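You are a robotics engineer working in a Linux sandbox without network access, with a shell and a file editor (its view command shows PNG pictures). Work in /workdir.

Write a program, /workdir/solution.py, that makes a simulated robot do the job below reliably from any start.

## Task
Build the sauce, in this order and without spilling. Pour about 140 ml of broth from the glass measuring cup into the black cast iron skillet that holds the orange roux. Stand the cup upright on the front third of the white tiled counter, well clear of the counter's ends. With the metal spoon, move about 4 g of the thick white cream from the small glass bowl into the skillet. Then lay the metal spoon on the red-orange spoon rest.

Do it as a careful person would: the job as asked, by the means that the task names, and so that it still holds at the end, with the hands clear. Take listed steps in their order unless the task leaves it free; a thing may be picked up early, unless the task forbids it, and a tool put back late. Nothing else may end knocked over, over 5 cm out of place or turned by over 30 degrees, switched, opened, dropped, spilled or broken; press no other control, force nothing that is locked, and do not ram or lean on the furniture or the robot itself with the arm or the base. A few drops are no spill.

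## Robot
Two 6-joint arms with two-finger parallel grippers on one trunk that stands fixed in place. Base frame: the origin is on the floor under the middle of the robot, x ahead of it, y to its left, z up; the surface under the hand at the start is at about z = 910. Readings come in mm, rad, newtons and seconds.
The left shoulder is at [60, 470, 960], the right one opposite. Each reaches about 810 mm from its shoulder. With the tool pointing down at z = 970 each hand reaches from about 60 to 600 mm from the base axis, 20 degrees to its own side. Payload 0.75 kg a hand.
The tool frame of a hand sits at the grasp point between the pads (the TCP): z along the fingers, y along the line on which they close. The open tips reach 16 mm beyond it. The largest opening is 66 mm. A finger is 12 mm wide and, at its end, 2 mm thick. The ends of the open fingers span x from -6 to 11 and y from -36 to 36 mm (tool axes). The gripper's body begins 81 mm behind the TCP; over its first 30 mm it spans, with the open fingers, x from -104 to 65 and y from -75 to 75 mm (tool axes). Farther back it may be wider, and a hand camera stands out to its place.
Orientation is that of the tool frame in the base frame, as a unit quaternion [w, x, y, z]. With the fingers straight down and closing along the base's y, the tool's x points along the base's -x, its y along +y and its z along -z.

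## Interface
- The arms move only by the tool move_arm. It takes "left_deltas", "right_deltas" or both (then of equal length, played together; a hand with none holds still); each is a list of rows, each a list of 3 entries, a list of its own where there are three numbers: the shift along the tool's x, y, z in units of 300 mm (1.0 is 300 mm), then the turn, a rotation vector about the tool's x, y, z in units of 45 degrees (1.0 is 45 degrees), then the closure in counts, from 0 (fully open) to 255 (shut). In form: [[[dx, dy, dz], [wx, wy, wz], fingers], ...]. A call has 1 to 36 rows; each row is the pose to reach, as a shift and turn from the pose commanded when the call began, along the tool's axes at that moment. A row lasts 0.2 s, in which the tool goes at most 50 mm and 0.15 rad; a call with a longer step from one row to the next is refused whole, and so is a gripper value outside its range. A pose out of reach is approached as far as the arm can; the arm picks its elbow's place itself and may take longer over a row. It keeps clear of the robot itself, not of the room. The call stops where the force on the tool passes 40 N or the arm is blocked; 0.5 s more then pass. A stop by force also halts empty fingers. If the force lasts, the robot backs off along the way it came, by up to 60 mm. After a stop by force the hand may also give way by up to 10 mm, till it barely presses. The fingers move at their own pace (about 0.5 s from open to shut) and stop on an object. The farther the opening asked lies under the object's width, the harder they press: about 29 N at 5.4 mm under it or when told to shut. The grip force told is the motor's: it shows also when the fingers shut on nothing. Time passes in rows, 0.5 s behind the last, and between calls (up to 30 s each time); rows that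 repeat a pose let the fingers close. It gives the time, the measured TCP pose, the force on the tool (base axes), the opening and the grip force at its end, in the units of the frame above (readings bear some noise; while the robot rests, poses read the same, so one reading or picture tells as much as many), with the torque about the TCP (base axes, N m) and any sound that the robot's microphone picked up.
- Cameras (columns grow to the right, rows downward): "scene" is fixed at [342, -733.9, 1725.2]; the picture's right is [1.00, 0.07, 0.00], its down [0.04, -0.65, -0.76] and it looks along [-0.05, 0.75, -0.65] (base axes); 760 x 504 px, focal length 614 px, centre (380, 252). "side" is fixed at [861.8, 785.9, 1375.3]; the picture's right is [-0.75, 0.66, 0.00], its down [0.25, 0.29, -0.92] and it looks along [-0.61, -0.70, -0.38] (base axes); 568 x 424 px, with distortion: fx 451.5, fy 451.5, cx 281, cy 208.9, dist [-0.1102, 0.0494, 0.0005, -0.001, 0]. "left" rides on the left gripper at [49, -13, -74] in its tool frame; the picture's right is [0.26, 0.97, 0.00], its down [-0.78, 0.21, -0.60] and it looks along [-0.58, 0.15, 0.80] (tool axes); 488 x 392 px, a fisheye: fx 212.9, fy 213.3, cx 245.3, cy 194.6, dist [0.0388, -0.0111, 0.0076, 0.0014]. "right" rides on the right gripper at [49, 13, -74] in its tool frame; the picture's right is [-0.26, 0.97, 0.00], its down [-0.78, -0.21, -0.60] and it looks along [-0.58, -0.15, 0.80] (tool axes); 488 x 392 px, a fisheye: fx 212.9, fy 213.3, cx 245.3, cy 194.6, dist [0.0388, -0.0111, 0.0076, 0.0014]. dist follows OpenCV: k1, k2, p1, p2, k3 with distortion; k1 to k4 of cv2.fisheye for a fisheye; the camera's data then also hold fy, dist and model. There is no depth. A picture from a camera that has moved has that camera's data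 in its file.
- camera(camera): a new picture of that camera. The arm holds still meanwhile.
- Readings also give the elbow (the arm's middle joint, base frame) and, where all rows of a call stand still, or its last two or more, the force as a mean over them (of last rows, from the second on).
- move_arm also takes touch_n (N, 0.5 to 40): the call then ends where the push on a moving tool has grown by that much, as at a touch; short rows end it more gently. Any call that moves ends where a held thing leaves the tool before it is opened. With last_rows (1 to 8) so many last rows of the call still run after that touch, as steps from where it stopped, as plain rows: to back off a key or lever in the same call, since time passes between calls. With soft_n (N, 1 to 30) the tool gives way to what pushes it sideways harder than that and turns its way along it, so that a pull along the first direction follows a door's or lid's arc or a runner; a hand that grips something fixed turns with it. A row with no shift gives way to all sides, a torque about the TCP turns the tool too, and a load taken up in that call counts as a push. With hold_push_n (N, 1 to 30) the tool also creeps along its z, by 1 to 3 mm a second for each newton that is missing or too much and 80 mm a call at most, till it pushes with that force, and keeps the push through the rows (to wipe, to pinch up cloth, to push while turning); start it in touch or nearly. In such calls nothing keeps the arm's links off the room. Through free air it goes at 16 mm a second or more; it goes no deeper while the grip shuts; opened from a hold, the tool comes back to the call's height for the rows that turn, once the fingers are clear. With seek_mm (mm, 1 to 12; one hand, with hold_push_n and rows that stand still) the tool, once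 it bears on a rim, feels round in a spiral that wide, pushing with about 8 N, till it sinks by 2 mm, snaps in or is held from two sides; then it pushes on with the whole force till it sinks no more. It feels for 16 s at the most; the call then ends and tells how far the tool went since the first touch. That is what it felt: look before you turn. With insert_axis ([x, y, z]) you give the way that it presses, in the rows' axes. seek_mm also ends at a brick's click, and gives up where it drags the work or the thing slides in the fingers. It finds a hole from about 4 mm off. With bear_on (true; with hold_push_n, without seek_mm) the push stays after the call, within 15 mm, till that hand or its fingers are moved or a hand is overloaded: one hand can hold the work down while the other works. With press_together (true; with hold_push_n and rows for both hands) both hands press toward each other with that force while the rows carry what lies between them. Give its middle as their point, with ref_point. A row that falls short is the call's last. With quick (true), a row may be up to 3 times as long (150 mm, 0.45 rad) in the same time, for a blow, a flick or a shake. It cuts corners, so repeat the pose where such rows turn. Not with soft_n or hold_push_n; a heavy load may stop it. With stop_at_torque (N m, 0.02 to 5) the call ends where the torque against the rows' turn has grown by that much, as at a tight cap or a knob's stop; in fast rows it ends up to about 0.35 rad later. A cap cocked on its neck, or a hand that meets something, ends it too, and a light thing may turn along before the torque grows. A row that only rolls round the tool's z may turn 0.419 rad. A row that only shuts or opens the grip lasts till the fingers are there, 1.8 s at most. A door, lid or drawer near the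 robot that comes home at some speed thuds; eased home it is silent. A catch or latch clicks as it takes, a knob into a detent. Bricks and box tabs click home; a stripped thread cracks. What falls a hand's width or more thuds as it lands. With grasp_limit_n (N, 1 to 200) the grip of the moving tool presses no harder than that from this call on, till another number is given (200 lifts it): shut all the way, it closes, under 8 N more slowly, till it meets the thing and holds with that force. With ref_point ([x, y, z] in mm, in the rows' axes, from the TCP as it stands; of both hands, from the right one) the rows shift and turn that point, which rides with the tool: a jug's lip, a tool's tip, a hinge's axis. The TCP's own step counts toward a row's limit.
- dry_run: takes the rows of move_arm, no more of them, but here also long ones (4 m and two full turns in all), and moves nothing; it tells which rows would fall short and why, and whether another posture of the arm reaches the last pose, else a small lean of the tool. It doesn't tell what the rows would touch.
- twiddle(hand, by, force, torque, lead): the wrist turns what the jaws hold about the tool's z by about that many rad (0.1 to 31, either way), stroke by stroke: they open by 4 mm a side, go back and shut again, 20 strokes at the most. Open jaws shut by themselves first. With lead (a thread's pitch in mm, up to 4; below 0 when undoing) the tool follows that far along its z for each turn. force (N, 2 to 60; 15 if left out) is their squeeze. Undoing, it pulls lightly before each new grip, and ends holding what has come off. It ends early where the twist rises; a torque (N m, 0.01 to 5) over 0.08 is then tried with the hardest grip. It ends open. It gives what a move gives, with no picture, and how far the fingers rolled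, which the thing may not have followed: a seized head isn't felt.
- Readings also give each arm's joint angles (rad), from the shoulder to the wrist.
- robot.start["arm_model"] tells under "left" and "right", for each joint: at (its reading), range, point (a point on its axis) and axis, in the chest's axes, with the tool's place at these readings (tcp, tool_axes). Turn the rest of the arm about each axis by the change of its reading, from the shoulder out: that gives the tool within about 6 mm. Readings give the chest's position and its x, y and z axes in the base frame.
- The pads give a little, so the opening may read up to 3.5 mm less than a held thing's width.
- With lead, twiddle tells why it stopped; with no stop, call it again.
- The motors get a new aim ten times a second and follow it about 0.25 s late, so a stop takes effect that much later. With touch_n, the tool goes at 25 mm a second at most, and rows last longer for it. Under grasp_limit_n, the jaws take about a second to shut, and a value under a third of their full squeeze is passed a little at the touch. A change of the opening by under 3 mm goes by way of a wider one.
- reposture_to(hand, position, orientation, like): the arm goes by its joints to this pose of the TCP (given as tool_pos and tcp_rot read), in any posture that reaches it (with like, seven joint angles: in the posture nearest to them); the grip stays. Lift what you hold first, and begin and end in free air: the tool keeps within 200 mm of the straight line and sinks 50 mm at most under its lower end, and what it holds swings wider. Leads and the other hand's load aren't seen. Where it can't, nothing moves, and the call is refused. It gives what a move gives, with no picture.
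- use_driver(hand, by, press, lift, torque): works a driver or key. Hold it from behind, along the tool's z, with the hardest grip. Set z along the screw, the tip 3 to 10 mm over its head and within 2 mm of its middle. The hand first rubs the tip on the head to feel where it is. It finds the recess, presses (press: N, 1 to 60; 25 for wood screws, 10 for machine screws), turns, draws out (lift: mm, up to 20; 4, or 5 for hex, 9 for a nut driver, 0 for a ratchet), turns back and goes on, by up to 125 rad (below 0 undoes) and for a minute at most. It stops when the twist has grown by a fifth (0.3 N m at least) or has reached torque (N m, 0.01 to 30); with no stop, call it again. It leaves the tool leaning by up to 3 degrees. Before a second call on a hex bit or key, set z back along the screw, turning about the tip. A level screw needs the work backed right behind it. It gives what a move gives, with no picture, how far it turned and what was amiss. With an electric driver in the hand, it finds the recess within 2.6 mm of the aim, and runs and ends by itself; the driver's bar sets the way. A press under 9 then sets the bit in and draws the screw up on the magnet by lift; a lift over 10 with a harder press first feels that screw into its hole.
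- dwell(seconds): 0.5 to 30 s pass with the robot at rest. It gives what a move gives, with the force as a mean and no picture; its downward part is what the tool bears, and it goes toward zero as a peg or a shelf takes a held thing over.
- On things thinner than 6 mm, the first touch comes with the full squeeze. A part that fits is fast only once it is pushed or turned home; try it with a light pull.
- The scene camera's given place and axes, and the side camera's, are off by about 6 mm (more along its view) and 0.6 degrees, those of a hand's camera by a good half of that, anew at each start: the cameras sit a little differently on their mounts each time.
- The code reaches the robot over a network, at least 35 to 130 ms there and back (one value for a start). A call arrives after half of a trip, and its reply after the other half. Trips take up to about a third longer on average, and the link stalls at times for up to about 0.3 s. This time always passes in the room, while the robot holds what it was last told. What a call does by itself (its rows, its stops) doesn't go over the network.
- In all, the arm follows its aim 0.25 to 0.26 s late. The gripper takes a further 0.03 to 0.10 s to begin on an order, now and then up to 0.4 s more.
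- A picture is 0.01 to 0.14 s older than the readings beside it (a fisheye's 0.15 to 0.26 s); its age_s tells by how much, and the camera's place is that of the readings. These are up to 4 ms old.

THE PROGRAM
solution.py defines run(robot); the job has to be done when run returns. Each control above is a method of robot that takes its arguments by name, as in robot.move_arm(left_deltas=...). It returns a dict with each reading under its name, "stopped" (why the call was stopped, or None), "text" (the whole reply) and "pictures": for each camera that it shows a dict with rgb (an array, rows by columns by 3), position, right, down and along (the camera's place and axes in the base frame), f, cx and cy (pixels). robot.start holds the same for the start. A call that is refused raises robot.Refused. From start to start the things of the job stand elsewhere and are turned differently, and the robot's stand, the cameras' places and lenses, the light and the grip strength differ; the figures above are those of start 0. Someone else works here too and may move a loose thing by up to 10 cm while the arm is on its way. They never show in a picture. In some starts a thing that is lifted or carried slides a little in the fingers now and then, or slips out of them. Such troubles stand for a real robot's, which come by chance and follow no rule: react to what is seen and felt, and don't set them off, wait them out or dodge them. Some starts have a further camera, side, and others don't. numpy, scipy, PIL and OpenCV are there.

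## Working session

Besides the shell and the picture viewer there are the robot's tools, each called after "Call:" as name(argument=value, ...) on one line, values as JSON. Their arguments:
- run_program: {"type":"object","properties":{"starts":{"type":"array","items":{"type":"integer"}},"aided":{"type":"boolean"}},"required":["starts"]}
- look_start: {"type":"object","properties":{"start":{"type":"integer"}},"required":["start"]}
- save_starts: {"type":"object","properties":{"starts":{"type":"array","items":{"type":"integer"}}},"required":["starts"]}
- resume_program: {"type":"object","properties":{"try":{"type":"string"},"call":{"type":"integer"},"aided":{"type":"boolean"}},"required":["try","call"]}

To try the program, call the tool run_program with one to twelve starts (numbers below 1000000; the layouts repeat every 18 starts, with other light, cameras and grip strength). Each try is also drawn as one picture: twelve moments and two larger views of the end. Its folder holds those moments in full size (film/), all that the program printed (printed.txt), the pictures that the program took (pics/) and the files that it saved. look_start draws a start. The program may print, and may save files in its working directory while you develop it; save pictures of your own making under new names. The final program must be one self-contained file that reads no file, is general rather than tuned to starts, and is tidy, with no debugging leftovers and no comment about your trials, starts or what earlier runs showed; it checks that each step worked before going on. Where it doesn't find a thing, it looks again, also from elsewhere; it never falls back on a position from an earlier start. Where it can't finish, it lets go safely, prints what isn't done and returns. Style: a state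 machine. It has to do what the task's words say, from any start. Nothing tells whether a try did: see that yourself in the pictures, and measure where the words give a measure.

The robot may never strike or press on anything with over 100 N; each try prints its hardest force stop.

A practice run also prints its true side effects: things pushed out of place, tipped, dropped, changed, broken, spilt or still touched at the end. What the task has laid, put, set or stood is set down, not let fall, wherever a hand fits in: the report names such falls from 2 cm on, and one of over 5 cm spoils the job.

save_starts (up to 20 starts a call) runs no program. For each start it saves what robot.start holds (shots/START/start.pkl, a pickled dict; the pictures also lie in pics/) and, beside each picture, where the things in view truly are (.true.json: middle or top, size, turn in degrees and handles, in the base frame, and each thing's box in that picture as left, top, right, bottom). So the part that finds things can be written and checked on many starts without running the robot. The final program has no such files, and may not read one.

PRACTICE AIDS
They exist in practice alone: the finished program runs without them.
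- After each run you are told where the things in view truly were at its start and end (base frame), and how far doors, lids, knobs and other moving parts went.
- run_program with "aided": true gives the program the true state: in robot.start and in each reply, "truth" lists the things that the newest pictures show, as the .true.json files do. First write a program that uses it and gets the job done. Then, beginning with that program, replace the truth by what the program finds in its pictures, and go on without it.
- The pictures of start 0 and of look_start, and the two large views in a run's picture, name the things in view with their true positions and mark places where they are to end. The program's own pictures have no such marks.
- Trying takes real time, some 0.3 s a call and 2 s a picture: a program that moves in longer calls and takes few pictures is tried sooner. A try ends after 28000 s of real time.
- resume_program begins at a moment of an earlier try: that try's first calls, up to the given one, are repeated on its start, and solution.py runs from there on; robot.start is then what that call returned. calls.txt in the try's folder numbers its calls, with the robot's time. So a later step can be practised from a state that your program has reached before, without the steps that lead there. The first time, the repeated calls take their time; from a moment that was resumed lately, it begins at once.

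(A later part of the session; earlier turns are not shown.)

```bash
cd /workdir; cat solution.py; cat dev/pics.py; cat dev/t10.py; cat dev/t9.py; cat dev/manh.py; cat dev/fake.py
```

```text
import sys,time; sys.path.insert(0,'/workdir/dev')
from arm3 import *
def cup(robot,log):
    A=Arm3(robot,'right',log,X7['right'])
    G=toolR(0,57,180); g=np.array([-37,0,31])-G@[3,0,16]; O=np.zeros(3); LIP=np.array([56,0,96.]); al=G.T@(LIP-g)
    def at(pt,P,yaw,down=0):
        F=frame(yaw,down); return np.array(P)+F@(g-pt),F@G
    def where(r):
        t=thing(r,'measuring cup'); yaw=t['yaw']+180; return np.array(t['centre'][:2]+[910])+heading(yaw)*8,yaw
    c,yaw=where(robot.start); d=heading(yaw)
    A.swing(*at(O,c-d*45+[0,0,70],yaw),grip=130); c,yaw=where(A.snap(tag='far')); d=heading(yaw)
    A.go(*at(O,c-d*16+[0,0,10],yaw),step=20); A.settle(); A.snap(tag='pre')
    A.go(*at(O,c,yaw),step=5); A.close(255,5); print(brief(A.snap(tag='shut'),'measuring cup'))
    A.go(*at(O,c+[0,0,75],yaw),step=10); A.settle(tol=3); print(brief(A.snap(tag='lift'),'measuring cup'))
    sk=np.array([362,12,0.]); y2=68
    def pour(th):
        a=np.radians(th); return at(LIP,sk-heading(y2)*15+[0,0,982+96*np.cos(a)-19*np.sin(a)],y2,th)
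    A.go(*pour(0),step=15,turn=.05)
    for th in(24,40):
        A.go(*pour(th),step=8,turn=.04,about=al,hold=12); print(th,brief(A.snap(tag=f't{th}'),'measuring cup'))
    A.go(*pour(0),step=12,turn=.07,about=al,hold=6); print(brief(A.snap(tag='up'),'measuring cup'))
    A.go(*at(O,c+[0,0,75],yaw),step=15,turn=.05,hold=5); print(brief(A.snap(tag='back'),'measuring cup'))
    A.go(*at(O,c+[0,0,10],yaw),step=12); A.go(*at(O,c-[0,0,6],yaw),step=3,learn=False); print(brief(A.snap(tag='down'),'measuring cup'))
    A.close(130); A.go(A.p-A.R[:,2]*60-d*15,step=20); A.snap(tag='off')
    A.go(A.p+[0,0,80]); A.swing(c+[0,0,160]-d*10,toolR(45,90),grip=0); A.snap(tag='top')
    A.swing(c+[0,0,70]-np.array([0,90,0]),toolR(90,40)); A.snap(tag='scale')
    A.swing([330,-430,1150],toolR(0))
def run(robot):
    log=[]; t0=time.time()
    try:
        cup(robot,log)
        L=Arm3(robot,'left',log,X7['left'])
        t=thing(robot.start,'spoon'); c=np.array(t['centre'][:2]+[910.]); lean=25
        G=toolR(180,90+lean); g=np.array([-17,0,4])-G@[3,0,16]
        def at(pt,P,yaw,down=0,roll=0):
            F=frame(yaw,down,roll); return np.array(P)+F@(g-pt),F@G
        O=np.zeros(3); B=np.array([65,0,0.]); TIP=np.array([94,0,10.]); tp=G.T@(TIP-g)
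        L.swing(*at(O,c+[0,0,50],t['yaw']),grip=150); t=thing(L.snap(tag='pre'),'spoon'); c=np.array(t['centre'][:2]+[910.])
        L.go(*at(O,c+[0,0,12],t['yaw']),step=20); L.settle()
        L.go(*at(O,c,t['yaw']),step=4); L.snap(tag='down')
        L.close(255); L.snap(tag='shut')
        L.go(*at(O,c+[0,0,90],t['yaw']),step=20); L.snap(tag='lift')
        b=np.array([380,210,910.]); y=-15; d=heading(y)
        T=lambda u,z,dn: at(TIP,b+d*u+[0,0,z],y,dn)
        L.swing(*T(15,70,30)); L.settle()
        def scoop(tag,fast,low):
            L.go(*T(22,16,24),step=15,about=tp); L.settle(n=1); L.snap(tag=tag+'dip')
            if low: L.go(*T(37,26,12),step=5,turn=.05,about=tp,hold=3); L.snap(tag=tag+'low')
            L.go(*T(35,58,-4),step=30 if fast else 6,turn=.3 if fast else .05,about=tp,quick=fast); L.snap(tag=tag+'out')
        def empty():
            L.go(*T(10,50,45),about=tp,hold=8); L.snap(tag='empty')
        scoop('a',False,True); empty()
        scoop('b',True,False); empty()
        scoop('c',True,True)
        L.go(*T(35,90,-4),step=15)
        w=np.array([450,330,910.]); y=8
        L.go(*at(TIP,w+[0,0,80],y,-4),step=20,about=tp); L.snap(tag='carried')
        for dn in(10,20,35,50): L.go(*at(TIP,w+[0,0,40],y,dn),about=tp,hold=8); L.snap(tag=f'spill{dn}')
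        L.go(*at(TIP,w+[20,0,80],y,0),about=tp); L.snap(tag='back2')
        r=np.array([360+62,485,910.]); y3=10
        L.swing(*at(B,r+[0,0,50],y3)); 
        L.go(*at(B,r+[0,0,5],y3),step=8); L.snap(tag='laid')
        L.close(195); L.go(L.p+[0,0,70]); L.snap(tag='end')
    finally:
        pickle.dump(log,open('log.pkl','wb')); print('wall',time.time()-t0)
import sys; sys.path.insert(0,'/workdir/dev')
from manh import *
import glob,re
def load(run): return pickle.load(open(glob.glob(f'/workdir/runs/{int(run):03d}_*')[0]+'/log.pkl','rb'))
if __name__=='__main__':
    # run cam tagregex cols scale [x0 y0 x1 y1]
    log=load(sys.argv[1]); ims=[]; sc=float(sys.argv[5])
    for i,e in enumerate([e for e in log if e['kind']=='pic']):
        if e['cam']==sys.argv[2] and re.search(sys.argv[3],e['tag']):
            im=e['pic']['rgb']
            if len(sys.argv)>6: x0,y0,x1,y1=map(int,sys.argv[6:10]); im=im[y0:y1,x0:x1]
            im=cv2.resize(im,None,fx=sc,fy=sc,interpolation=cv2.INTER_CUBIC if sc>1 else cv2.INTER_AREA); cv2.putText(im,f"{i} {e['tag']}",(3,13),0,.45,(0,255,0)); ims.append(im)
    tile(ims,int(sys.argv[4]),'/workdir/dev/m1.png')
from t3 import *
import pics
def cam_of(e):
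    h=e['cam']; K=Kin(st,h); x=np.radians(X[h]); r=e['r']
    q=K.ik(np.array(r[h+'_tool_pos']),quat_R(r[h+'_tcp_rot']),joints(r,h))[0]
    cam=Cam(e['pic']); a,B=K.fk(q); a2,B2=K.fk(q+x[:6])
    cam.R=B2@rv(x[6:])@B.T@cam.R; cam.pos=a2+B2@[48.7,13 if h=='right' else -13,-74]; return cam
if __name__=='__main__':
    d=np.array([1,1,0])/2**.5; c=np.array([370,-210,910.])+d*8
    e=[e for e in pics.load(6) if e['kind']=='pic' and e['tag']=='scale'][0]
    t=thing(e,'measuring cup'); print(t)
    ims=[plane(getcam('right',13),c,d,[0,0,1],-90,70,-10,110),plane(getcam('right',12),c,d,[0,0,1],-90,70,-10,110),plane(cam_of(e),np.array(t['centre'][:2]+[910])+d*8,d,[0,0,1],-90,70,-10,110)]
    tile(ims,2,'dev/m1.png')
from pics import *
def trace(run,side,name):
    log=load(run); print('run',run,name)
    K=Kin(START,side)
    for e in log:
        if e['kind']!='move' or e['side']!=side or not e['r'].get('truth'): continue
        t=[t for t in e['r']['truth'] if t['name']==name]
        r=e['r']
        if not t or r[side+'_gripper_force']<3: continue
        t=t[0]; q=K.ik(np.array(r[side+'_tool_pos']),quat_R(r[side+'_tcp_rot']),joints(r,side))[0]; p,R=K.fk(q+np.radians(X7[side][:6]))
        if name=='spoon':
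            c=np.array(t['centre']); h=np.array(t['handles'][0]); print(f"t={r['time']:5.1f} centre in tool {np.round(R.T@(c-p),1)} handle {np.round(R.T@(h-p),1)} tilt {t['tilt']} w {r[side+'_width']}"); continue
        a=np.radians(t['yaw']+180); F=rv([0,0,a])@rv([0,np.radians(t['tilt']),0]); o=np.array(t['centre'])-F@[-8,0,49]
        tip=F.T@(p+R@[0,0,16]-o); z=F.T@R[:,2]
        print(f"t={r['time']:5.1f} tip in cup {np.round(tip,1)} pitch {np.degrees(np.arctan2(-z[2],z[0])):.1f} tilt {t['tilt']} z {t['foot_top_z'][0]} tcpz {p[2]:.0f} w {r['right_width']} g {r['right_gripper_force']} {[l for l in r['text'].split(chr(10)) if not l.startswith(('time','left','right','chest'))]}")
if __name__=='__main__':
    trace(5,'right','measuring cup'); trace(8,'left','spoon'); trace(9,'left','spoon')
import sys; sys.path.insert(0,'/workdir/dev')
from lib import *
from PIL import Image
LSD=cv2.createLineSegmentDetector(cv2.LSD_REFINE_STD,0.8,0.6,1.2)
def segments(cam):
    """Straight edges of a fisheye picture: pairs of unit rays in the camera's axes."""
    grey=np.sqrt(cam.rgb[...,1:].mean(-1)*255.).astype(np.float32)
    valid=cv2.erode((cv2.blur(cam.rgb.max(-1),(3,3))>12).astype(np.uint8),np.ones((7,7),np.uint8),borderValue=0)
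    out=[]; F=260; H=300
    u,v=np.meshgrid(np.arange(-H,H+1.),np.arange(-H,H+1.)); d=np.stack([u,v,np.full(u.shape,F)],-1)
    views=[rv([0.45*a,0.6*b,0]) for a in(-1,1) for b in(-1,1)]
    for V in views:
        uv=cam.proj_c(d@V.T).astype(np.float32)
        im=cv2.remap(grey,uv[...,0],uv[...,1],cv2.INTER_CUBIC,borderMode=cv2.BORDER_REPLICATE).clip(0,255).astype(np.uint8)
        L=LSD.detect(im)[0]
        if L is None: continue
        L=L.reshape(-1,2,2)-H
        r=np.concatenate([L,np.full((len(L),2,1),F)],-1)@V.T; r/=np.linalg.norm(r,axis=-1,keepdims=True)
        p=np.round(cam.proj_c(np.concatenate([r,r.mean(1,keepdims=True)],1))).astype(int)
        ins=((p>=0)&(p<[grey.shape[1],grey.shape[0]])).all((1,2)); p=np.clip(p,0,[grey.shape[1]-1,grey.shape[0]-1])
        ok=ins&valid[p[...,1],p[...,0]].all(1)&(np.linalg.norm(r[:,0]-r[:,1],axis=-1)>0.07)
        out.append(r[ok])
    return np.concatenate(out)
def orient(cam,seg,prior=None,spread=np.radians(4)):
    n=np.cross(seg[:,0],seg[:,1]); ln=np.linalg.norm(n,axis=1); n/=ln[:,None]
    R0=cam.R if prior is None else prior
    mid=seg.mean(1); mid/=np.linalg.norm(mid,axis=1,keepdims=True)
    nb=n@R0.T; mb=mid@R0.T
    lever=np.sqrt(1-mb**2)
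    sig=np.hypot(0.0012/ln[:,None]*lever,0.003)
    g=np.radians(np.arange(-9,9.1,1.0)); W=np.stack(np.meshgrid(g,g,g),-1).reshape(-1,3); W=W[np.linalg.norm(W,axis=1)<np.radians(10)]
    e=np.abs(np.einsum('wij,nj->wni',Rot.from_rotvec(W).as_matrix(),nb))
    sc=(np.exp(-0.5*(e/np.hypot(sig,0.008))**2).max(-1)*ln).sum(1)
    sc=sc*np.exp(-0.05*(np.linalg.norm(W,axis=1)/spread)**2)
    R=rv(W[sc.argmax()])@R0
    for it in range(12):
        nb=n@R.T; s=np.hypot(sig,0.008*0.6**it); z=nb/s; k=np.abs(z).argmin(1); i=np.arange(len(n))
        w=1/(1+z[i,k]**2/4)**2*(np.abs(z[i,k])<4)/s[i,k]**2
        J=np.cross(nb,np.eye(3)[k]); Hs=(J*w[:,None]).T@J+np.eye(3)/spread**2
        R=rv(-np.linalg.solve(Hs,J.T@(w*nb[i,k])+logR(R@R0.T)/spread**2))@R
    return R,Hs,k,np.abs(z[i,k])<2.5
def draw(cam,seg,k,inl):
    im=cam.rgb.copy()
    for s,kk,ii in zip(seg,k,inl):
        t=np.linspace(0,1,8)[:,None]; p=cam.proj_c(s[0]*(1-t)+s[1]*t)
        cv2.polylines(im,[np.round(p*16).astype(np.int32)],False,[(255,0,0),(0,255,0),(0,80,255)][kk] if ii else (255,255,0),1,cv2.LINE_AA,4)
    return im
def tile(ims,cols,out):
    h=max(i.shape[0] for i in ims); w=max(i.shape[1] for i in ims)
    W=np.zeros((h*((len(ims)+cols-1)//cols),w*cols,3),np.uint8)
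    for k,i in enumerate(ims): W[(k//cols)*h:(k//cols)*h+i.shape[0],(k%cols)*w:(k%cols)*w+i.shape[1]]=i
    Image.fromarray(W).save(out)
if __name__=='__main__':
    import time
    log=pickle.load(open(sys.argv[1]+'/log.pkl','rb')); ims=[]
    for e in log:
        if e['kind']!='pic' or e['cam'] not in('left','right'): continue
        t=time.time(); cam=Cam(e['pic']); seg=segments(cam); R,Hs,k,inl=orient(cam,seg)
        Rt=quat_R(e['r'][e['cam']+'_tcp_rot'])
        w=logR(R@cam.R.T)
        print(e['cam'],len(seg),inl.sum(),'base',np.round(np.degrees(w),2),'tool',np.round(np.degrees(Rt.T@w),2),'sd',np.round(np.degrees(np.sqrt(np.diag(np.linalg.inv(Hs)))),2),e['r'][e['cam']+'_joint angles'],round(time.time()-t,2))
        ims.append(draw(cam,seg,k,inl))
    tile(ims[::3],3,'dev/m1.png')
from lib import *
class Fake:
    """kinematic stand-in to catch errors before a real run"""
    class Refused(Exception): pass
    def __init__(s,n=7):
        s.start=pickle.load(open(f'/workdir/shots/{n}/start.pkl','rb')); import glob
        T={}
        for f in glob.glob(f'/workdir/shots/{n}/pics/*.true.json'):
            for t in json.load(open(f))['things']: T[t['name']]=t
        s.start['truth']=list(T.values()); s.r=dict(s.start); s.K={h:Kin(s.start,h) for h in('left','right')}; s.r['stopped']=None; s.r['text']='time'; s.r['time']=0
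    def move_arm(s,quick=False,**kw):
        s.r=dict(s.r)
        for h in s.K:
            rows=kw.get(h+'_deltas')
            if not rows: continue
            assert len(rows)<=36
            p0,R0=np.array(s.r[h+'_tool_pos']),quat_R(s.r[h+'_tcp_rot']); q=joints(s.r,h); pp,RR=p0,R0
            for d,w,g in rows:
                p,R=p0+R0@np.array(d)*300,R0@rv(np.array(w)*np.pi/4); k=3 if quick else 1
                assert np.linalg.norm(p-pp)<50*k and np.linalg.norm(logR(R.T@RR))<.15*k,(p-pp,logR(R.T@RR))
                pp,RR=p,R; q,e=s.K[h].ik(p,R,q)
                if e>2e-3: print('FAKE unreachable',p,np.round(q,2))
            s.r[h+'_tool_pos']=p.tolist(); s.r[h+'_tcp_rot']=R_quat(R); s.r[h+'_joint angles']=np.insert(q,2,0).tolist(); n=len(rows)
        s.r['time']=round(s.r['time']+.2*n+.6,1); return s.r
    def dwell(s,seconds): s.r['time']+=seconds; return s.r
    def camera(s,camera): return {'pictures':s.start['pictures'],'truth':s.start['truth']}
if __name__=='__main__':
    import sys; sys.path.insert(0,'/workdir'); os.chdir('/tmp'); import solution; solution.run(Fake(int(sys.argv[1])))
```

View /workdir/start0/pics/000_scene.png

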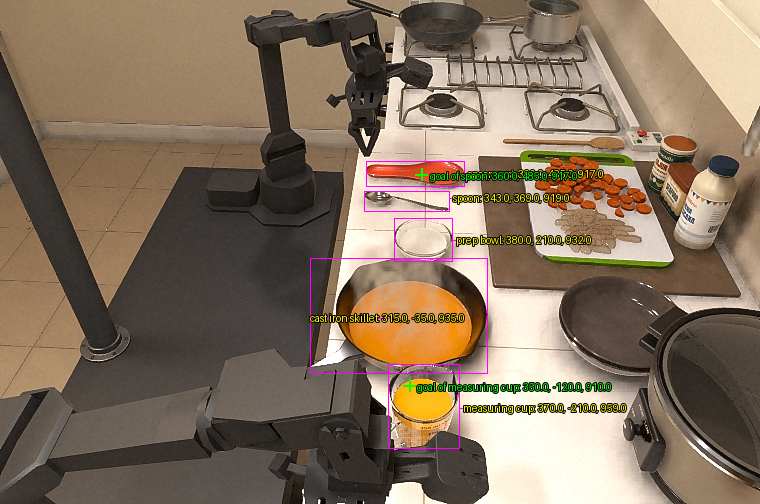

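```bash
cd /workdir; python dev/pics.py 9 left 'dip|low|out|empty|carried|spill' 4 1.2 100 40 400 260; cat runs/009_start7/printed.txt | tail -60 | cut -c1-260; cat dev/t7.py; python dev/t7.py
```

```text
t=82.4 w7 l aim [297.8 232.  981.6] err [ 0.   0.3 -1.1] rot [0.  0.1 0.3] dir [ 1 -1  1 -1 -1  1] lag [-2 19 -3  3  5  1] sag [2 6 2 0 2 4] b [ 3 12  5  2  3  4] F [11.3, -9.6, 2.5] w 7.6 q [ 0.79 -0.05  1.9  -0.01  1.28 -2.61] 
  snap left adip 6.1 {'centre': [310.0, 227.0, 962.0], 'yaw': -15.0, 'tilt': 24, 'foot_top_z': [915.0, 1009.0], 'handles': [[287.0, 234.0, 972.0]]}
    ['stops so far: 2, the hardest at 40 N']
t=86.3 w8 l aim [303.4 230.5 968.1] err [ 0.1 -0.6  0.7] rot [ 0.1  0.1 -0.1] dir [ 1 -1  1 -1 -1  1] lag [ 0 19 -7  3  9 -1] sag [ 2  6 -1  1  6  3] b [ 3 12  5  2  3  4] F [9.8, -9.7, 2.2] w 7.6 q [ 0.85 -0.13  2.04 -0.15  1.04 -2.49] 
  snap left alow 3.5 {'centre': [319.0, 224.0, 954.0], 'yaw': -15.0, 'tilt': 13, 'foot_top_z': [925.0, 984.0], 'handles': [[294.0, 231.0, 960.0]]}
    ['stops so far: 2, the hardest at 40 N']
t=90.7 w8 l aim [297.2 232.2 966.8] err [0.6 0.  0.3] rot [-0.   0.2  0. ] dir [ 1 -1  1 -1 -1  1] lag [-4 18 -9 10 10 -9] sag [-1  6 -4  7  7 -4] b [ 3 12  5  2  3  4] F [7.7, -9.7, 1.1] w 7.6 q [ 0.97 -0.25  2.24 -0.45  0.8  -2.17] 
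  snap left aout 4.9 {'centre': [316.0, 226.0, 959.0], 'yaw': -15.0, 'tilt': 3, 'foot_top_z': [945.0, 973.0], 'handles': [[291.0, 233.0, 957.0]]}
    ['stops so far: 2, the hardest at 40 N']
t=95.3 w7 l aim [ 312.3  228.2 1050.3] err [ 0.1 -0.2 -0.7] rot [ 0.3 -0.2  0.1] dir [-1  1 -1  1  1 -1] lag [ 5 -4  1  0  2  3] sag [ 1  8 -4  3  5 -1] b [ 3 12  5  3  3  4] F [-11.4, 8.7, -7.1] w 7.6 q [ 0.69  0.17  1.42  0.14  1.86 -2.7 ] 
  snap left empty 2.8 {'centre': [318.0, 225.0, 1026.0], 'yaw': -15.0, 'tilt': 45, 'foot_top_z': [952.0, 1099.0], 'handles': [[300.0, 230.0, 1044.0]]}
    ['stops so far: 2, the hardest at 40 N']
t=98.0 w7 l aim [297.8 232.  981.6] err [ 0.3 -0.2 -1.1] rot [0.3 0.3 0. ] dir [ 1 -1  1 -1 -1  1] lag [ -2  25 -12   6  13  -5] sag [ 1 13 -7  3 10 -1] b [ 3 12  5  3  3  4] F [10.2, -10.2, 2.6] w 7.6 q [ 0.79 -0.04  1.89 -0.01  1.29 -2.61] 
  snap left bdip 4.3 {'centre': [310.0, 227.0, 962.0], 'yaw': -15.0, 'tilt': 25, 'foot_top_z': [913.0, 1010.0], 'handles': [[287.0, 233.0, 973.0]]}
    ['stops so far: 2, the hardest at 40 N']
t=100.1 w4 l aim [297.2 232.2 966.8] err [-1.1  0.7  1. ] rot [-0.2 -0.1 -0.1] dir [ 1 -1  1 -1 -1  1] lag [ 0 15 -7  5 12 -4] sag [ 3  4 -2  2  9 -1] b [ 3 12  5  3  3  4] F [7.3, -10.2, 0.7] w 7.6 q [ 0.98 -0.26  2.25 -0.46  0.8  -2.16] 
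  snap left bout 3.3 {'centre': [315.0, 226.0, 960.0], 'yaw': -15.0, 'tilt': 3, 'foot_top_z': [945.0, 974.0], 'handles': [[289.0, 233.0, 958.0]]}
    ['stops so far: 2, the hardest at 40 N']
t=104.8 w7 l aim [ 312.3  228.2 1050.3] err [ 1.3  0.7 -0.9] rot [-0.2 -0.3  0.2] dir [-1  1 -1  1  1 -1] lag [ 2 -9  7 -1 -2  0] sag [-1  4  2  2  2 -3] b [ 3 12  5  3  3  4] F [-11.0, 7.9, -6.7] w 7.6 q [ 0.68  0.17  1.43  0.15  1.86 -2.7 ] 
  snap left empty 4.5 {'centre': [319.0, 226.0, 1025.0], 'yaw': -15.0, 'tilt': 46, 'foot_top_z': [951.0, 1099.0], 'handles': [[301.0, 230.0, 1044.0]]}
    ['stops so far: 2, the hardest at 40 N']
t=107.5 w9 l aim [297.8 232.  981.6] err [-0.  -0.6 -0.4] rot [0.4 0.1 0. ] dir [ 1 -1  1 -1 -1  1] lag [ 0 19 -8  1 10 -2] sag [ 3  7 -2 -2  6  1] b [ 3 12  5  3  3  4] F [10.4, -10.4, 2.6] w 7.6 q [ 0.79 -0.04  1.89 -0.01  1.29 -2.61] 
  snap left cdip 5.8 {'centre': [310.0, 226.0, 962.0], 'yaw': -15.0, 'tilt': 25, 'foot_top_z': [914.0, 1011.0], 'handles': [[287.0, 232.0, 973.0]]}
    ['stops so far: 2, the hardest at 40 N']
t=111.4 w9 l aim [303.4 230.5 968.1] err [-0.4 -0.2 -0.4] rot [0.2 0.2 0.3] dir [ 1 -1  1 -1 -1  1] lag [ 2 20 -9  1 14  3] sag [ 4  8 -3 -2 10  6] b [ 3 12  5  3  4  4] F [5.6, -6.7, 0.3] w 7.6 q [ 0.85 -0.12  2.04 -0.15  1.04 -2.48] 
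  snap left clow 4.3 {'centre': [319.0, 225.0, 953.0], 'yaw': -15.0, 'tilt': 13, 'foot_top_z': [922.0, 983.0], 'handles': [[294.0, 231.0, 958.0]]}
    ['stops so far: 2, the hardest at 40 N']
t=113.1 w3 l aim [297.2 232.2 966.8] err [-0.5 -0.5  0.1] rot [-0.3  0.2 -0.3] dir [ 1 -1  1 -1 -1  1] lag [ 0 15 -6  9  7 -6] sag [ 3  4 -1  5  5 -1] b [ 3 12  5  3  4  4] F [7.6, -11.3, 0.1] w 7.6 q [ 0.98 -0.25  2.25 -0.45  0.8  -2.17] 
  snap left cout 3.2 {'centre': [315.0, 225.0, 958.0], 'yaw': -15.0, 'tilt': 3, 'foot_top_z': [945.0, 972.0], 'handles': [[290.0, 232.0, 957.0]]}
    ['stops so far: 2, the hardest at 40 N']
t=114.8 w3 l aim [297.2 232.2 998.8] err [-0.3  0.2 -2.1] rot [ 0.2 -0.1 -0.4] dir [ 1 -1 -1  1  1 -1] lag [ 1 15 10  0 -6  0] sag [ 4  3  3  3  0 -3] b [ 3 12  6  3  4  3] F [1.3, -1.4, -9.6] w 7.6 q [ 0.98 -0.29  2.18 -0.42  0.9  -2.23] 
    ['stops so far: 2, the hardest at 40 N']
t=118.4 w6 l aim [330.5 313.2 988.8] err [-1.1  1.3 -0.5] rot [0.3 0.2 0.6] dir [-1  1  1 -1  1  1] lag [ 8 -7 -2  4  6  3] sag [5 5 4 2 9 5] b [ 3 12  6  3  4  3] F [-3.5, 3.4, -1.9] w 7.6 q [ 0.78 -0.32  2.23 -0.49  0.97 -1.99] 
  snap left carried 4.6 {'centre': [349.0, 318.0, 980.0], 'yaw': 9.0, 'tilt': 3, 'foot_top_z': [966.0, 994.0], 'handles': [[323.0, 314.0, 978.0]]}
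    ['stops so far: 2, the hardest at 40 N']
t=121.5 w5 l aim [333.7 313.7 978. ] err [ 0.8 -1.4  2.4] rot [-0.3 -0.5 -0. ] dir [-1  1 -1  1  1 -1] lag [ 10 -10   6  -3   2  11] sag [7 3 1 0 6 7] b [ 3 12  6  3  4  3] F [-7.7, 3.9, -3.9] w 7.6 q [ 0.64 -0.23  2.11 -0.21  1.07 -2.28] 
  snap left spill10 3.6 {'centre': [352.0, 315.0, 967.0], 'yaw': 8.0, 'tilt': 11, 'foot_top_z': [941.0, 993.0], 'handles': [[326.0, 311.0, 971.0]]}
    ['stops so far: 2, the hardest at 40 N']
t=124.4 w6 l aim [340.3 314.6 998. ] err [0.7 1.1 0.9] rot [-0.2 -0.2 -0.4] dir [-1  1 -1  1  1 -1] lag [  4 -11   6   0   1  -2] sag [ 2  2  0  2  5 -3] b [ 3 12  6  3  4  3] F [-9.3, 4.0, -4.8] w 7.6 q [ 0.54 -0.15  1.95 -0.06  1.27 -2.46] 
  snap left spill20 3.2 {'centre': [355.0, 318.0, 981.0], 'yaw': 8.0, 'tilt': 21, 'foot_top_z': [939.0, 1024.0], 'handles': [[331.0, 314.0, 990.0]]}
    ['stops so far: 2, the hardest at 40 N']
t=127.5 w6 l aim [ 356.4  316.8 1025. ] err [ 0.3 -0.1 -0.9] rot [-0.2 -0.1  0. ] dir [-1  1 -1  1  1 -1] lag [ 3 -8  8  2 -3 -3] sag [ 0  3  2  5  1 -6] b [ 3 12  6  3  4  3] F [-11.4, 4.3, -5.3] w 7.6 q [ 0.42  0.02  1.68  0.09  1.59 -2.59] 
  snap left spill35 5.1 {'centre': [366.0, 318.0, 1002.0], 'yaw': 8.0, 'tilt': 36, 'foot_top_z': [939.0, 1065.0], 'handles': [[345.0, 315.0, 1017.0]]}
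    ['stops so far: 2, the hardest at 40 N']
t=130.6 w7 l aim [ 378.8  320.  1046.9] err [1.9 1.  0.4] rot [0.  0.1 0.4] dir [-1  1 -1  1  1 -1] lag [-2 -2 -1  4  2  1] sag [-4  9 -6  6  5 -3] b [ 3 12  6  3  4  3] F [-14.9, 3.5, -6.4] w 7.6 q [ 0.33  0.23  1.37  0.21  1.92 -2.63] 
  snap left spill50 3.7 {'centre': [384.0, 322.0, 1022.0], 'yaw': 9.0, 'tilt': 51, 'foot_top_z': [943.0, 1102.0], 'handles': [[368.0, 319.0, 1043.0]]}
    ['stops so far: 2, the hardest at 40 N']
t=133.9 w7 l aim [350.7 313.2 997.2] err [-1.7 -0.5  0.4] rot [-0.1  0.1 -0.2] dir [ 1 -1  1 -1 -1  1] lag [-4 15 -8 13 10 -9] sag [-2  3 -3 10  6 -6] b [ 3 12  6  3  4  3] F [10.7, -7.1, 2.9] w 7.6 q [ 0.69 -0.27  2.13 -0.37  1.   -2.16] 
  snap left back2 3.9 {'centre': [368.0, 315.0, 987.0], 'yaw': 8.0, 'tilt': 2, 'foot_top_z': [976.0, 999.0], 'handles': [[342.0, 312.0, 987.0]]}
    ['stops so far: 2, the hardest at 40 N']
t=135.6 w3 l aim [331.9 469.1 977.2] err [ 0.2 -0.3 -3. ] rot [ 0.2  0.  -0.2] dir [-1 -1  1  1 -1 -1] lag [ 4 18  0  2 -2  0] sag [ 1  6  5  5 -5 -3] b [ 3 12  6  3  4  3] F [10.4, -3.1, 3.2] w 7.6 q [ 0.09 -0.51  2.41 -0.15  0.83 -2.81] 
    ['stops so far: 2, the hardest at 40 N']
t=138.2 w8 l aim [331.9 469.1 932.2] err [0.7 0.7 5.7] rot [-0.3 -0.8  0.1] dir [-1  1  1 -1 -1  1] lag [ -4 -21  -5  19   4 -19] sag [ -5  -6   2  14  -1 -13] b [ 3 13  6  3  4  4] F [-2.1, -0.9, 13.3] w 7.6 q [ 0.08 -0.46  2.51 -0.17  0.66 -2.78] 
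  snap left laid 3.3 {'centre': [352.0, 474.0, 927.0], 'yaw': 10.0, 'tilt': 4, 'foot_top_z': [911.0, 943.0], 'handles': [[326.0, 469.0, 929.0]]}
    ['stops so far: 2, the hardest at 40 N']
t=139.9 w3 l aim [331.9 469.1 932.2] err [0.3 1.  2.9] rot [-0.2 -0.2  0.2] dir [-1  1  1 -1 -1  1] lag [ -4 -12  -4  17   4 -15] sag [ -5  -6   2  14  -1 -13] b [ 3 13  6  3  4  4] F [0.5, -0.4, 5.1] w 15.4 q [ 0.08 -0.45  2.51 -0.17  0.66 -2.78] 
    ['stops so far: 2, the hardest at 40 N']
t=141.3 w2 l aim [ 331.9  469.1 1002.2] err [-0.9  0.3 -3.5] rot [ 0.1  0.6 -0.2] dir [ 1 -1 -1  1  1 -1] lag [-11  10  12  14  -6 -18] sag [ -7  -3   6  17  -2 -20] b [ 3 13  6  3  4  4] F [2.3, -1.9, -8.5] w 15.4 q [ 0.08 -0.54  2.34 -0.13  0.93 -2.84] 
  snap left end 7.7 {'centre': [352.0, 473.0, 927.0], 'yaw': 11.0, 'tilt': 14, 'foot_top_z': [907.0, 946.0], 'handles': [[326.0, 468.0, 928.0]]}
wall 795.4454209804535
from lib import *
import glob
def truth(s):
    T={}
    for f in glob.glob(f'/workdir/shots/{s}/pics/*.true.json'):
        for t in json.load(open(f))['things']: T[t['name']]=t
    return T
def spoonR(yaw,tilt,lean=20):
    # spoon pointing to yaw, tip down by tilt
    return toolR(yaw+180,90+lean-tilt)
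if __name__=='__main__':
  K=Kin(START,'left'); 
  def sol(p,R):
    best=None
    for q6 in(-2,0,2):
        q,e=K.ik(np.array(p,float),R,[np.arctan2(470-p[1],p[0]-60),0,1.5,0,1.5,q6])
        if best is None or e<best[1]: best=q,e
    return np.round(best[0],2),'' if best[1]<1e-3 else 'FAIL'
  for s in range(18):
    T=truth(s); sp=T['spoon']; re=T['spoon rest']; b=np.array(T['prep bowl']['centre']); sk=np.array(T['cast iron skillet']['centre'])+[47,47,0]
    print(s,sp['centre'][:2],sp['yaw'],*sol(sp['centre'][:2]+[925],spoonR(sp['yaw'],0)),*sol(sp['centre'][:2]+[1000],spoonR(sp['yaw'],0)),re['centre'][:2],re['yaw']+90,*sol(re['centre'][:2]+[990],spoonR(re['yaw']+90,0)))
    for rel in (180,135):
      o=[]
      for c,tl,z in((b,0,975),(b,35,940),(sk,0,1000),(sk,85,970)):
        y=np.degrees(np.arctan2(c[1]-470,c[0]-60))+rel; R=spoonR(y,tl); o+=list(sol(np.r_[c[:2],z]-R@[60,0,35],R))
      print('     ',rel,*o)
0 [343.0, 369.0] 171.0 [0.31 0.14 1.9  0.05 1.45 0.14]  [0.31 0.05 1.75 0.05 1.69 0.15]  [360.0, 485.0] 0.0 [-0.06 -0.38  2.23  0.03  0.94  3.05] FAIL
      180 [ 0.68  0.77  0.66  0.    2.06 -0.  ]  [ 0.68  0.19  1.58 -0.    1.11 -0.  ]  [ 0.99  0.92  0.43 -0.    2.01 -0.02] FAIL [ 0.99  0.1   1.91  0.   -0.01 -0.  ] 
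      135 [ 0.87  0.6   0.97 -0.2   1.86 -0.63]  [ 0.68  0.19  1.58  0.2   1.19 -0.85]  [ 1.14  1.1   0.03 -0.21  2.2  -0.73] FAIL [ 0.68  0.33  1.58  1.26  1.01 -1.71] 
1 [368.0, 381.0] -3.0 [ 0.34 -0.21  2.31 -0.15  0.7  -2.75]  [ 0.34 -0.31  2.14 -0.12  0.98 -2.8 ]  [373.0, 498.0] 180.0 [-0.07  0.11  1.71 -0.03  1.67 -0.07] 
      180 [ 0.68  0.77  0.66  0.    2.06 -0.  ]  [ 0.68  0.19  1.58 -0.    1.11 -0.  ]  [ 0.99  0.92  0.43 -0.    2.01 -0.02] FAIL [ 0.99  0.1   1.91  0.   -0.01 -0.  ] 
      135 [ 0.87  0.6   0.97 -0.2   1.86 -0.63]  [ 0.68  0.19  1.58  0.2   1.19 -0.85]  [ 1.14  1.1   0.03 -0.21  2.2  -0.73] FAIL [ 0.68  0.33  1.58  1.26  1.01 -1.71] 
2 [340.0, 390.0] -90.0 [ 0.04 -0.12  2.23  0.4   1.06  1.41]  [ 0.04 -0.23  2.06  0.36  1.31  1.52]  [423.0, 471.0] 89.0 [ 0.18  0.06  1.77 -0.35  1.38 -1.32] 
      180 [ 0.58  0.6   0.96  0.    1.93 -0.  ]  [ 0.58  0.1   1.71 -0.    1.07 -0.  ]  [ 0.93  0.9   0.43 -0.    2.02 -0.  ] FAIL [ 0.93 -0.02  2.07  0.01 -0.04 -0.01] 
      135 [ 0.78  0.47  1.18 -0.2   1.78 -0.6 ]  [ 0.58  0.1   1.71  0.2   1.16 -0.86]  [ 1.09  0.88  0.43 -0.21  2.02 -0.69] FAIL [ 0.59  0.21  1.76  1.29  1.02 -1.79] 
3 [447.0, 331.0] -166.0 [0.26 0.45 1.43 0.17 1.57 0.48]  [0.26 0.4  1.26 0.17 1.79 0.52]  [410.0, 435.0] 0.0 [ 0.12 -0.21  2.08 -0.05  0.93 -2.99] 
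      180 [ 0.7   0.87  0.54  0.    2.   -0.  ] FAIL [ 0.7   0.44  1.22 -0.    1.23 -0.  ]  [ 0.97  1.14  0.03  0.    2.2  -0.  ] FAIL [ 0.97  0.31  1.61 -0.    0.08  0.  ] 
      135 [ 0.86  1.1   0.03 -0.25  2.2  -0.75] FAIL [ 0.69  0.44  1.21  0.19  1.31 -0.82]  [ 1.09  0.93  0.43 -0.15  2.   -0.59] FAIL [ 0.7   0.56  1.21  1.18  1.02 -1.54] 
4 [297.0, 334.0] 4.0 [ 0.7  -0.33  2.42 -0.33  0.82 -2.18]  [ 0.7  -0.43  2.24 -0.27  1.09 -2.28]  [385.0, 520.0] 227.0 [-0.26  0.12  1.7   0.18  1.62  0.54] 
      180 [ 0.68  0.77  0.66  0.    2.06 -0.  ]  [ 0.68  0.19  1.58 -0.    1.11 -0.  ]  [ 0.99  0.92  0.43 -0.    2.01 -0.02] FAIL [ 0.99  0.1   1.91  0.   -0.01 -0.  ] 
      135 [ 0.87  0.6   0.97 -0.2   1.86 -0.63]  [ 0.68  0.19  1.58  0.2   1.19 -0.85]  [ 1.14  1.1   0.03 -0.21  2.2  -0.73] FAIL [ 0.68  0.33  1.58  1.26  1.01 -1.71] 
5 [346.0, 224.0] 4.0 [ 0.86  0.03  2.04 -0.36  0.88 -2.01]  [ 0.86 -0.06  1.88 -0.31  1.12 -2.11]  [308.0, 370.0] 172.0 [ 0.33 -0.04  1.9   0.07  1.63  0.19] 
      180 [ 0.84  0.87  0.54  0.    2.   -0.  ] FAIL [ 0.84  0.43  1.22 -0.    1.23 -0.  ]  [ 1.07  1.15  0.03  0.    2.2  -0.  ] FAIL [ 1.08  0.36  1.53 -0.    0.11  0.  ] 
      135 [ 1.01  1.1   0.03 -0.25  2.2  -0.75] FAIL [ 0.84  0.44  1.22  0.19  1.31 -0.82]  [ 1.2   0.94  0.43 -0.14  2.   -0.56] FAIL [ 0.82  0.62  1.11  1.15  1.03 -1.49] 
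6 [395.0, 320.0] -15.0 [ 0.46 -0.06  2.16 -0.1   0.7  -2.88]  [ 0.46 -0.16  2.   -0.08  0.97 -2.91]  [360.0, 435.0] 0.0 [ 0.15 -0.37  2.23 -0.06  0.94 -2.96] 
      180 [ 0.77  1.1   0.03  0.    2.2  -0.  ] FAIL [ 0.77  0.3   1.42 -0.    1.15 -0.  ]  [ 1.03  1.13  0.03  0.    2.2  -0.  ] FAIL [ 1.03  0.23  1.73 -0.01  0.04  0.01] 
      135 [ 0.95  0.79  0.64 -0.22  2.   -0.67]  [ 0.77  0.31  1.42  0.2   1.24 -0.84]  [ 1.17  0.92  0.43 -0.16  2.   -0.64] FAIL [ 0.75  0.46  1.37  1.21  1.01 -1.62] 
7 [365.0, 367.0] 167.0 [0.31 0.2  1.81 0.03 1.47 0.07]  [0.31 0.13 1.66 0.03 1.71 0.08]  [360.0, 485.0] 0.0 [-0.06 -0.38  2.23  0.03  0.94  3.05] FAIL
      180 [ 0.68  0.77  0.66  0.    2.06 -0.  ]  [ 0.68  0.19  1.58 -0.    1.11 -0.  ]  [ 0.99  0.92  0.43 -0.    2.01 -0.02] FAIL [ 0.99  0.1   1.91  0.   -0.01 -0.  ] 
      135 [ 0.87  0.6   0.97 -0.2   1.86 -0.63]  [ 0.68  0.19  1.58  0.2   1.19 -0.85]  [ 1.14  1.1   0.03 -0.21  2.2  -0.73] FAIL [ 0.68  0.33  1.58  1.26  1.01 -1.71] 
8 [255.0, 311.0] 84.0 [ 0.88 -0.08  2.18 -0.26  1.3  -0.7 ]  [ 0.88 -0.18  2.01 -0.25  1.56 -0.76]  [342.0, 500.0] 1.0 [-0.13 -0.44  2.28  0.05  0.96  3.  ] 
      180 [ 0.44  0.57  1.02  0.    1.9  -0.  ]  [ 0.44  0.07  1.74 -0.    1.07 -0.  ]  [ 0.99  0.92  0.43 -0.    2.01 -0.02] FAIL [ 0.99  0.1   1.91  0.   -0.01 -0.  ] 
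      135 [ 0.64  0.44  1.23 -0.19  1.76 -0.59]  [ 0.44  0.07  1.74  0.2   1.15 -0.86]  [ 1.14  1.1   0.03 -0.21  2.2  -0.73] FAIL [ 0.68  0.33  1.58  1.26  1.01 -1.71] 
9 [319.0, 386.0] -162.0 [0.19 0.03 2.05 0.17 1.38 0.45]  [ 0.19 -0.07  1.89  0.17  1.62  0.49]  [370.0, 557.0] 218.0 [-0.34  0.12  1.7   0.11  1.66  0.31] 
      180 [ 0.58  0.6   0.96  0.    1.93 -0.  ]  [ 0.58  0.1   1.71 -0.    1.07 -0.  ]  [ 0.93  0.9   0.43 -0.    2.02 -0.  ] FAIL [ 0.93 -0.02  2.07  0.01 -0.04 -0.01] 
      135 [ 0.78  0.47  1.18 -0.2   1.78 -0.6 ]  [ 0.58  0.1   1.71  0.2   1.16 -0.86]  [ 1.09  0.88  0.43 -0.21  2.02 -0.69] FAIL [ 0.59  0.21  1.76  1.29  1.02 -1.79] 
10 [370.0, 313.0] 169.0 [0.42 0.27 1.71 0.08 1.5  0.21]  [0.42 0.2  1.55 0.08 1.73 0.23]  [398.0, 423.0] 177.0 [0.12 0.19 1.59 0.02 1.7  0.07] 
      180 [ 0.7   0.87  0.54  0.    2.   -0.  ] FAIL [ 0.7   0.44  1.22 -0.    1.23 -0.  ]  [ 0.97  1.14  0.03  0.    2.2  -0.  ] FAIL [ 0.97  0.31  1.61 -0.    0.08  0.  ] 
      135 [ 0.86  1.1   0.03 -0.25  2.2  -0.75] FAIL [ 0.69  0.44  1.21  0.19  1.31 -0.82]  [ 1.09  0.93  0.43 -0.15  2.   -0.59] FAIL [ 0.7   0.56  1.21  1.18  1.02 -1.54] 
11 [404.0, 408.0] 155.0 [ 0.22  0.28  1.7  -0.07  1.51 -0.2 ]  [ 0.22  0.21  1.54 -0.07  1.73 -0.22]  [360.0, 535.0] 0.0 [-0.27 -0.35  2.21  0.11  0.95  2.82] 
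      180 [ 0.58  0.6   0.96  0.    1.93 -0.  ]  [ 0.58  0.1   1.71 -0.    1.07 -0.  ]  [ 0.93  0.9   0.43 -0.    2.02 -0.  ] FAIL [ 0.93 -0.02  2.07  0.01 -0.04 -0.01] 
      135 [ 0.78  0.47  1.18 -0.2   1.78 -0.6 ]  [ 0.58  0.1   1.71  0.2   1.16 -0.86]  [ 1.09  0.88  0.43 -0.21  2.02 -0.69] FAIL [ 0.59  0.21  1.76  1.29  1.02 -1.79] 
12 [386.0, 420.0] 165.0 [ 0.17  0.23  1.78 -0.03  1.48 -0.08]  [ 0.17  0.15  1.62 -0.03  1.72 -0.09]  [410.0, 535.0] 0.0 [-0.23 -0.19  2.06  0.1   0.93  2.87] 
      180 [ 0.52  0.9   0.43  0.    2.17 -0.  ]  [ 0.52  0.24  1.52 -0.    1.12 -0.  ]  [ 0.86  0.91  0.43 -0.    2.01 -0.01] FAIL [ 0.86  0.07  1.95 -0.   -0.02 -0.  ] 
      135 [ 0.7   0.66  0.86 -0.21  1.91 -0.64]  [ 0.51  0.24  1.52  0.2   1.21 -0.84]  [ 1.01  1.1   0.03 -0.22  2.2  -0.73] FAIL [ 0.54  0.3   1.63  1.27  1.01 -1.73] 
13 [425.0, 351.0] 147.0 [ 0.35  0.39  1.53 -0.08  1.56 -0.21]  [ 0.35  0.33  1.37 -0.08  1.79 -0.23]  [410.0, 485.0] 0.0 [-0.05 -0.21  2.08  0.02  0.92  3.05] FAIL
      180 [ 0.61  1.1   0.03  0.    2.2  -0.  ] FAIL [ 0.61  0.33  1.39 -0.    1.17 -0.  ]  [ 0.92  0.93  0.43 -0.01  2.01 -0.04] FAIL [ 0.92  0.19  1.79 -0.01  0.03  0.01] 
      135 [ 0.79  0.84  0.53 -0.22  2.05 -0.69]  [ 0.61  0.33  1.38  0.19  1.25 -0.84]  [ 1.06  0.92  0.43 -0.17  2.01 -0.65] FAIL [ 0.63  0.42  1.44  1.23  1.01 -1.65] 
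14 [443.0, 355.0] -23.0 [0.27 0.03 2.04 0.07 0.72 2.97]  [ 0.27 -0.06  1.89  0.05  0.97  2.99]  [410.0, 485.0] 0.0 [-0.05 -0.21  2.08  0.02  0.92  3.05] FAIL
      180 [ 0.61  1.1   0.03  0.    2.2  -0.  ] FAIL [ 0.61  0.33  1.39 -0.    1.17 -0.  ]  [ 0.92  0.93  0.43 -0.01  2.01 -0.04] FAIL [ 0.92  0.19  1.79 -0.01  0.03  0.01] 
      135 [ 0.79  0.84  0.53 -0.22  2.05 -0.69]  [ 0.61  0.33  1.38  0.19  1.25 -0.84]  [ 1.06  0.92  0.43 -0.17  2.01 -0.65] FAIL [ 0.63  0.42  1.44  1.23  1.01 -1.65] 
15 [375.0, 319.0] 6.0 [ 0.57 -0.08  2.18 -0.31  0.79 -2.28]  [ 0.57 -0.18  2.02 -0.25  1.04 -2.37]  [378.0, 474.0] 180.0 [-0.01  0.12  1.7  -0.    1.67 -0.01] 
      180 [ 0.68  0.77  0.66  0.    2.06 -0.  ]  [ 0.68  0.19  1.58 -0.    1.11 -0.  ]  [ 0.99  0.92  0.43 -0.    2.01 -0.02] FAIL [ 0.99  0.1   1.91  0.   -0.01 -0.  ] 
      135 [ 0.87  0.6   0.97 -0.2   1.86 -0.63]  [ 0.68  0.19  1.58  0.2   1.19 -0.85]  [ 1.14  1.1   0.03 -0.21  2.2  -0.73] FAIL [ 0.68  0.33  1.58  1.26  1.01 -1.71] 
16 [364.0, 165.0] -7.0 [ 0.9   0.17  1.86 -0.32  0.88 -2.19]  [ 0.9   0.09  1.7  -0.27  1.11 -2.27]  [410.0, 335.0] 0.0 [ 0.45 -0.11  1.98 -0.18  0.97 -2.61] 
      180 [ 0.84  0.95  0.43 -0.    2.01 -0.02] FAIL [ 0.84  0.78  0.61 -0.    1.48 -0.  ]  [ 1.06  1.16  0.03 -0.03  2.2  -0.2 ] FAIL [ 1.05  0.6   1.13 -0.    0.27  0.  ] 
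      135 [ 0.98  1.14  0.03 -0.21  2.2  -0.72] FAIL [ 0.83  0.79  0.6   0.18  1.56 -0.77]  [ 1.17  1.16  0.03 -0.17  2.19 -0.8 ] FAIL [ 0.82  1.09  0.22  0.96  1.21 -1.07] FAIL
17 [314.0, 255.0] -176.0 [0.58 0.19 1.83 0.21 1.41 0.58]  [0.58 0.11 1.68 0.21 1.64 0.63]  [315.0, 360.0] -9.0 [ 0.49 -0.45  2.29 -0.13  0.98 -2.75] 
      180 [ 0.84  0.87  0.54  0.    2.   -0.  ] FAIL [ 0.84  0.43  1.22 -0.    1.23 -0.  ]  [ 1.07  1.15  0.03  0.    2.2  -0.  ] FAIL [ 1.08  0.36  1.53 -0.    0.11  0.  ] 
      135 [ 1.01  1.1   0.03 -0.25  2.2  -0.75] FAIL [ 0.84  0.44  1.22  0.19  1.31 -0.82]  [ 1.2   0.94  0.43 -0.14  2.   -0.56] FAIL [ 0.82  0.62  1.11  1.15  1.03 -1.49] 
```

View /workdir/dev/m1.png

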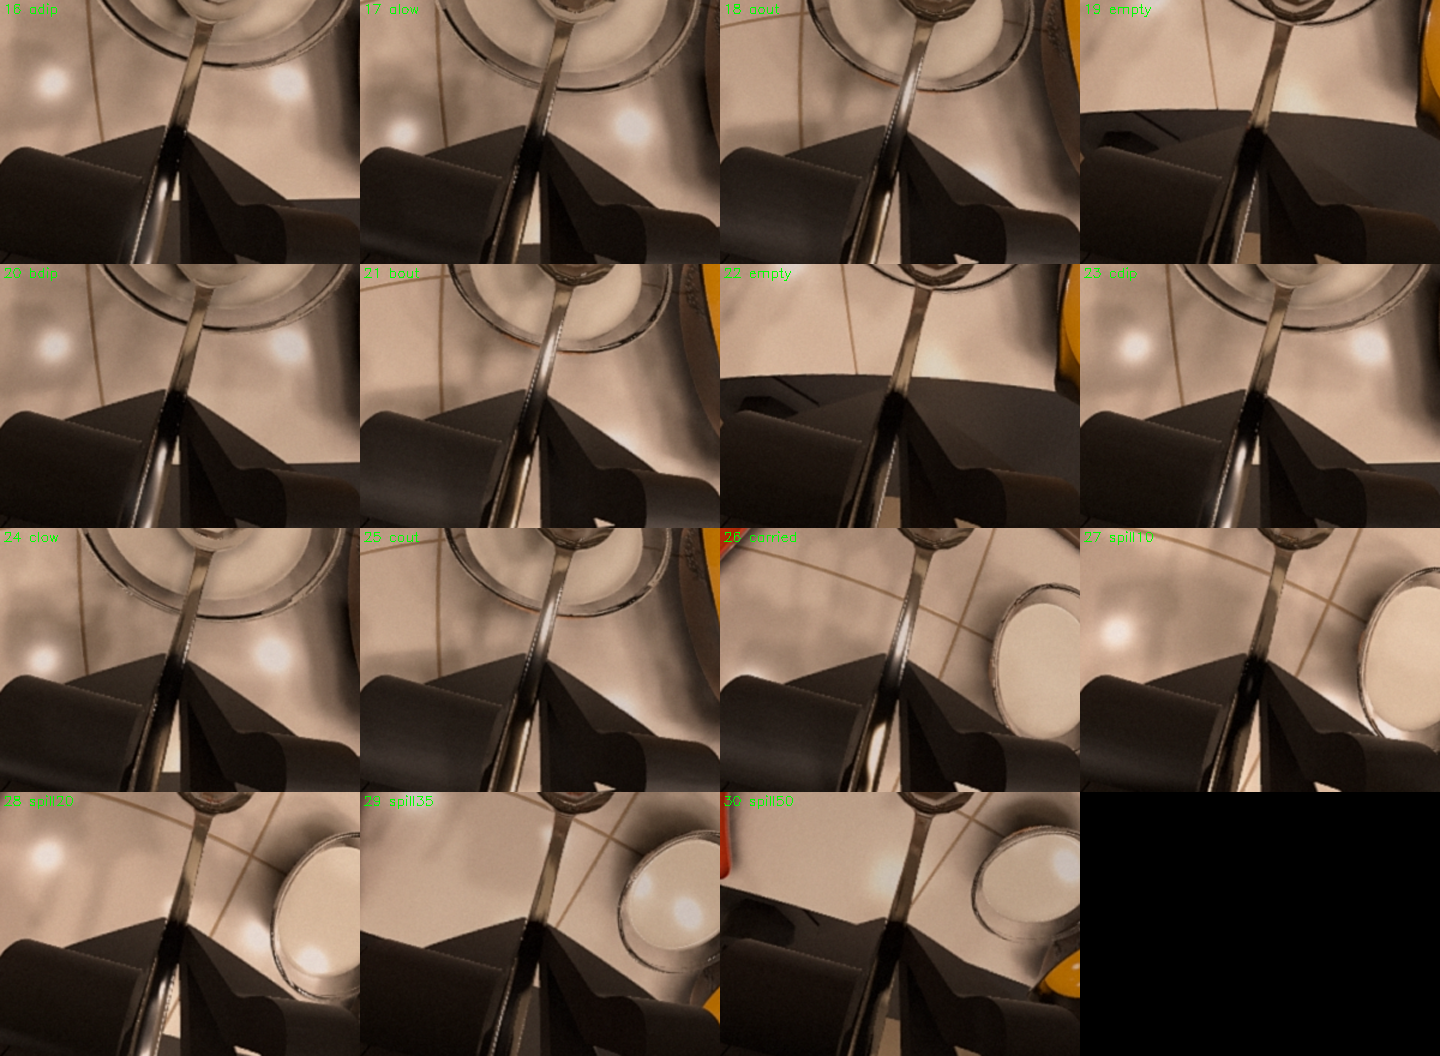

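```bash
cd /workdir; python dev/pics.py 9 left 'lift|dip|low|out|empty|carried|spill' 5 2.4 235 0 355 80; tail -20 runs/009_start7/calls.txt | cut -c1-200; ls runs/009_start7 runs/009_start7/film
```

```text
67 113.2 s camera
68 114.8 s move_arm
69 118.4 s move_arm
70 118.5 s camera
71 121.5 s move_arm
72 121.6 s camera
73 124.4 s move_arm
74 124.5 s camera
75 127.5 s move_arm
76 127.6 s camera
77 130.6 s move_arm
78 130.7 s camera
79 133.9 s move_arm
80 134.0 s camera
81 135.6 s move_arm
82 138.2 s move_arm
83 138.3 s camera
84 139.9 s move_arm
85 141.3 s move_arm
86 141.4 s camera
runs/009_start7:
calls.txt
film
film.png
log.pkl
pics
printed.txt
solution.py

runs/009_start7/film:
00_0s.png
01_10s.png
02_25s.png
03_35s.png
04_47s.png
05_59s.png
06_69s.png
07_82s.png
08_98s.png
09_111s.png
10_127s.png
11_141s.png
```

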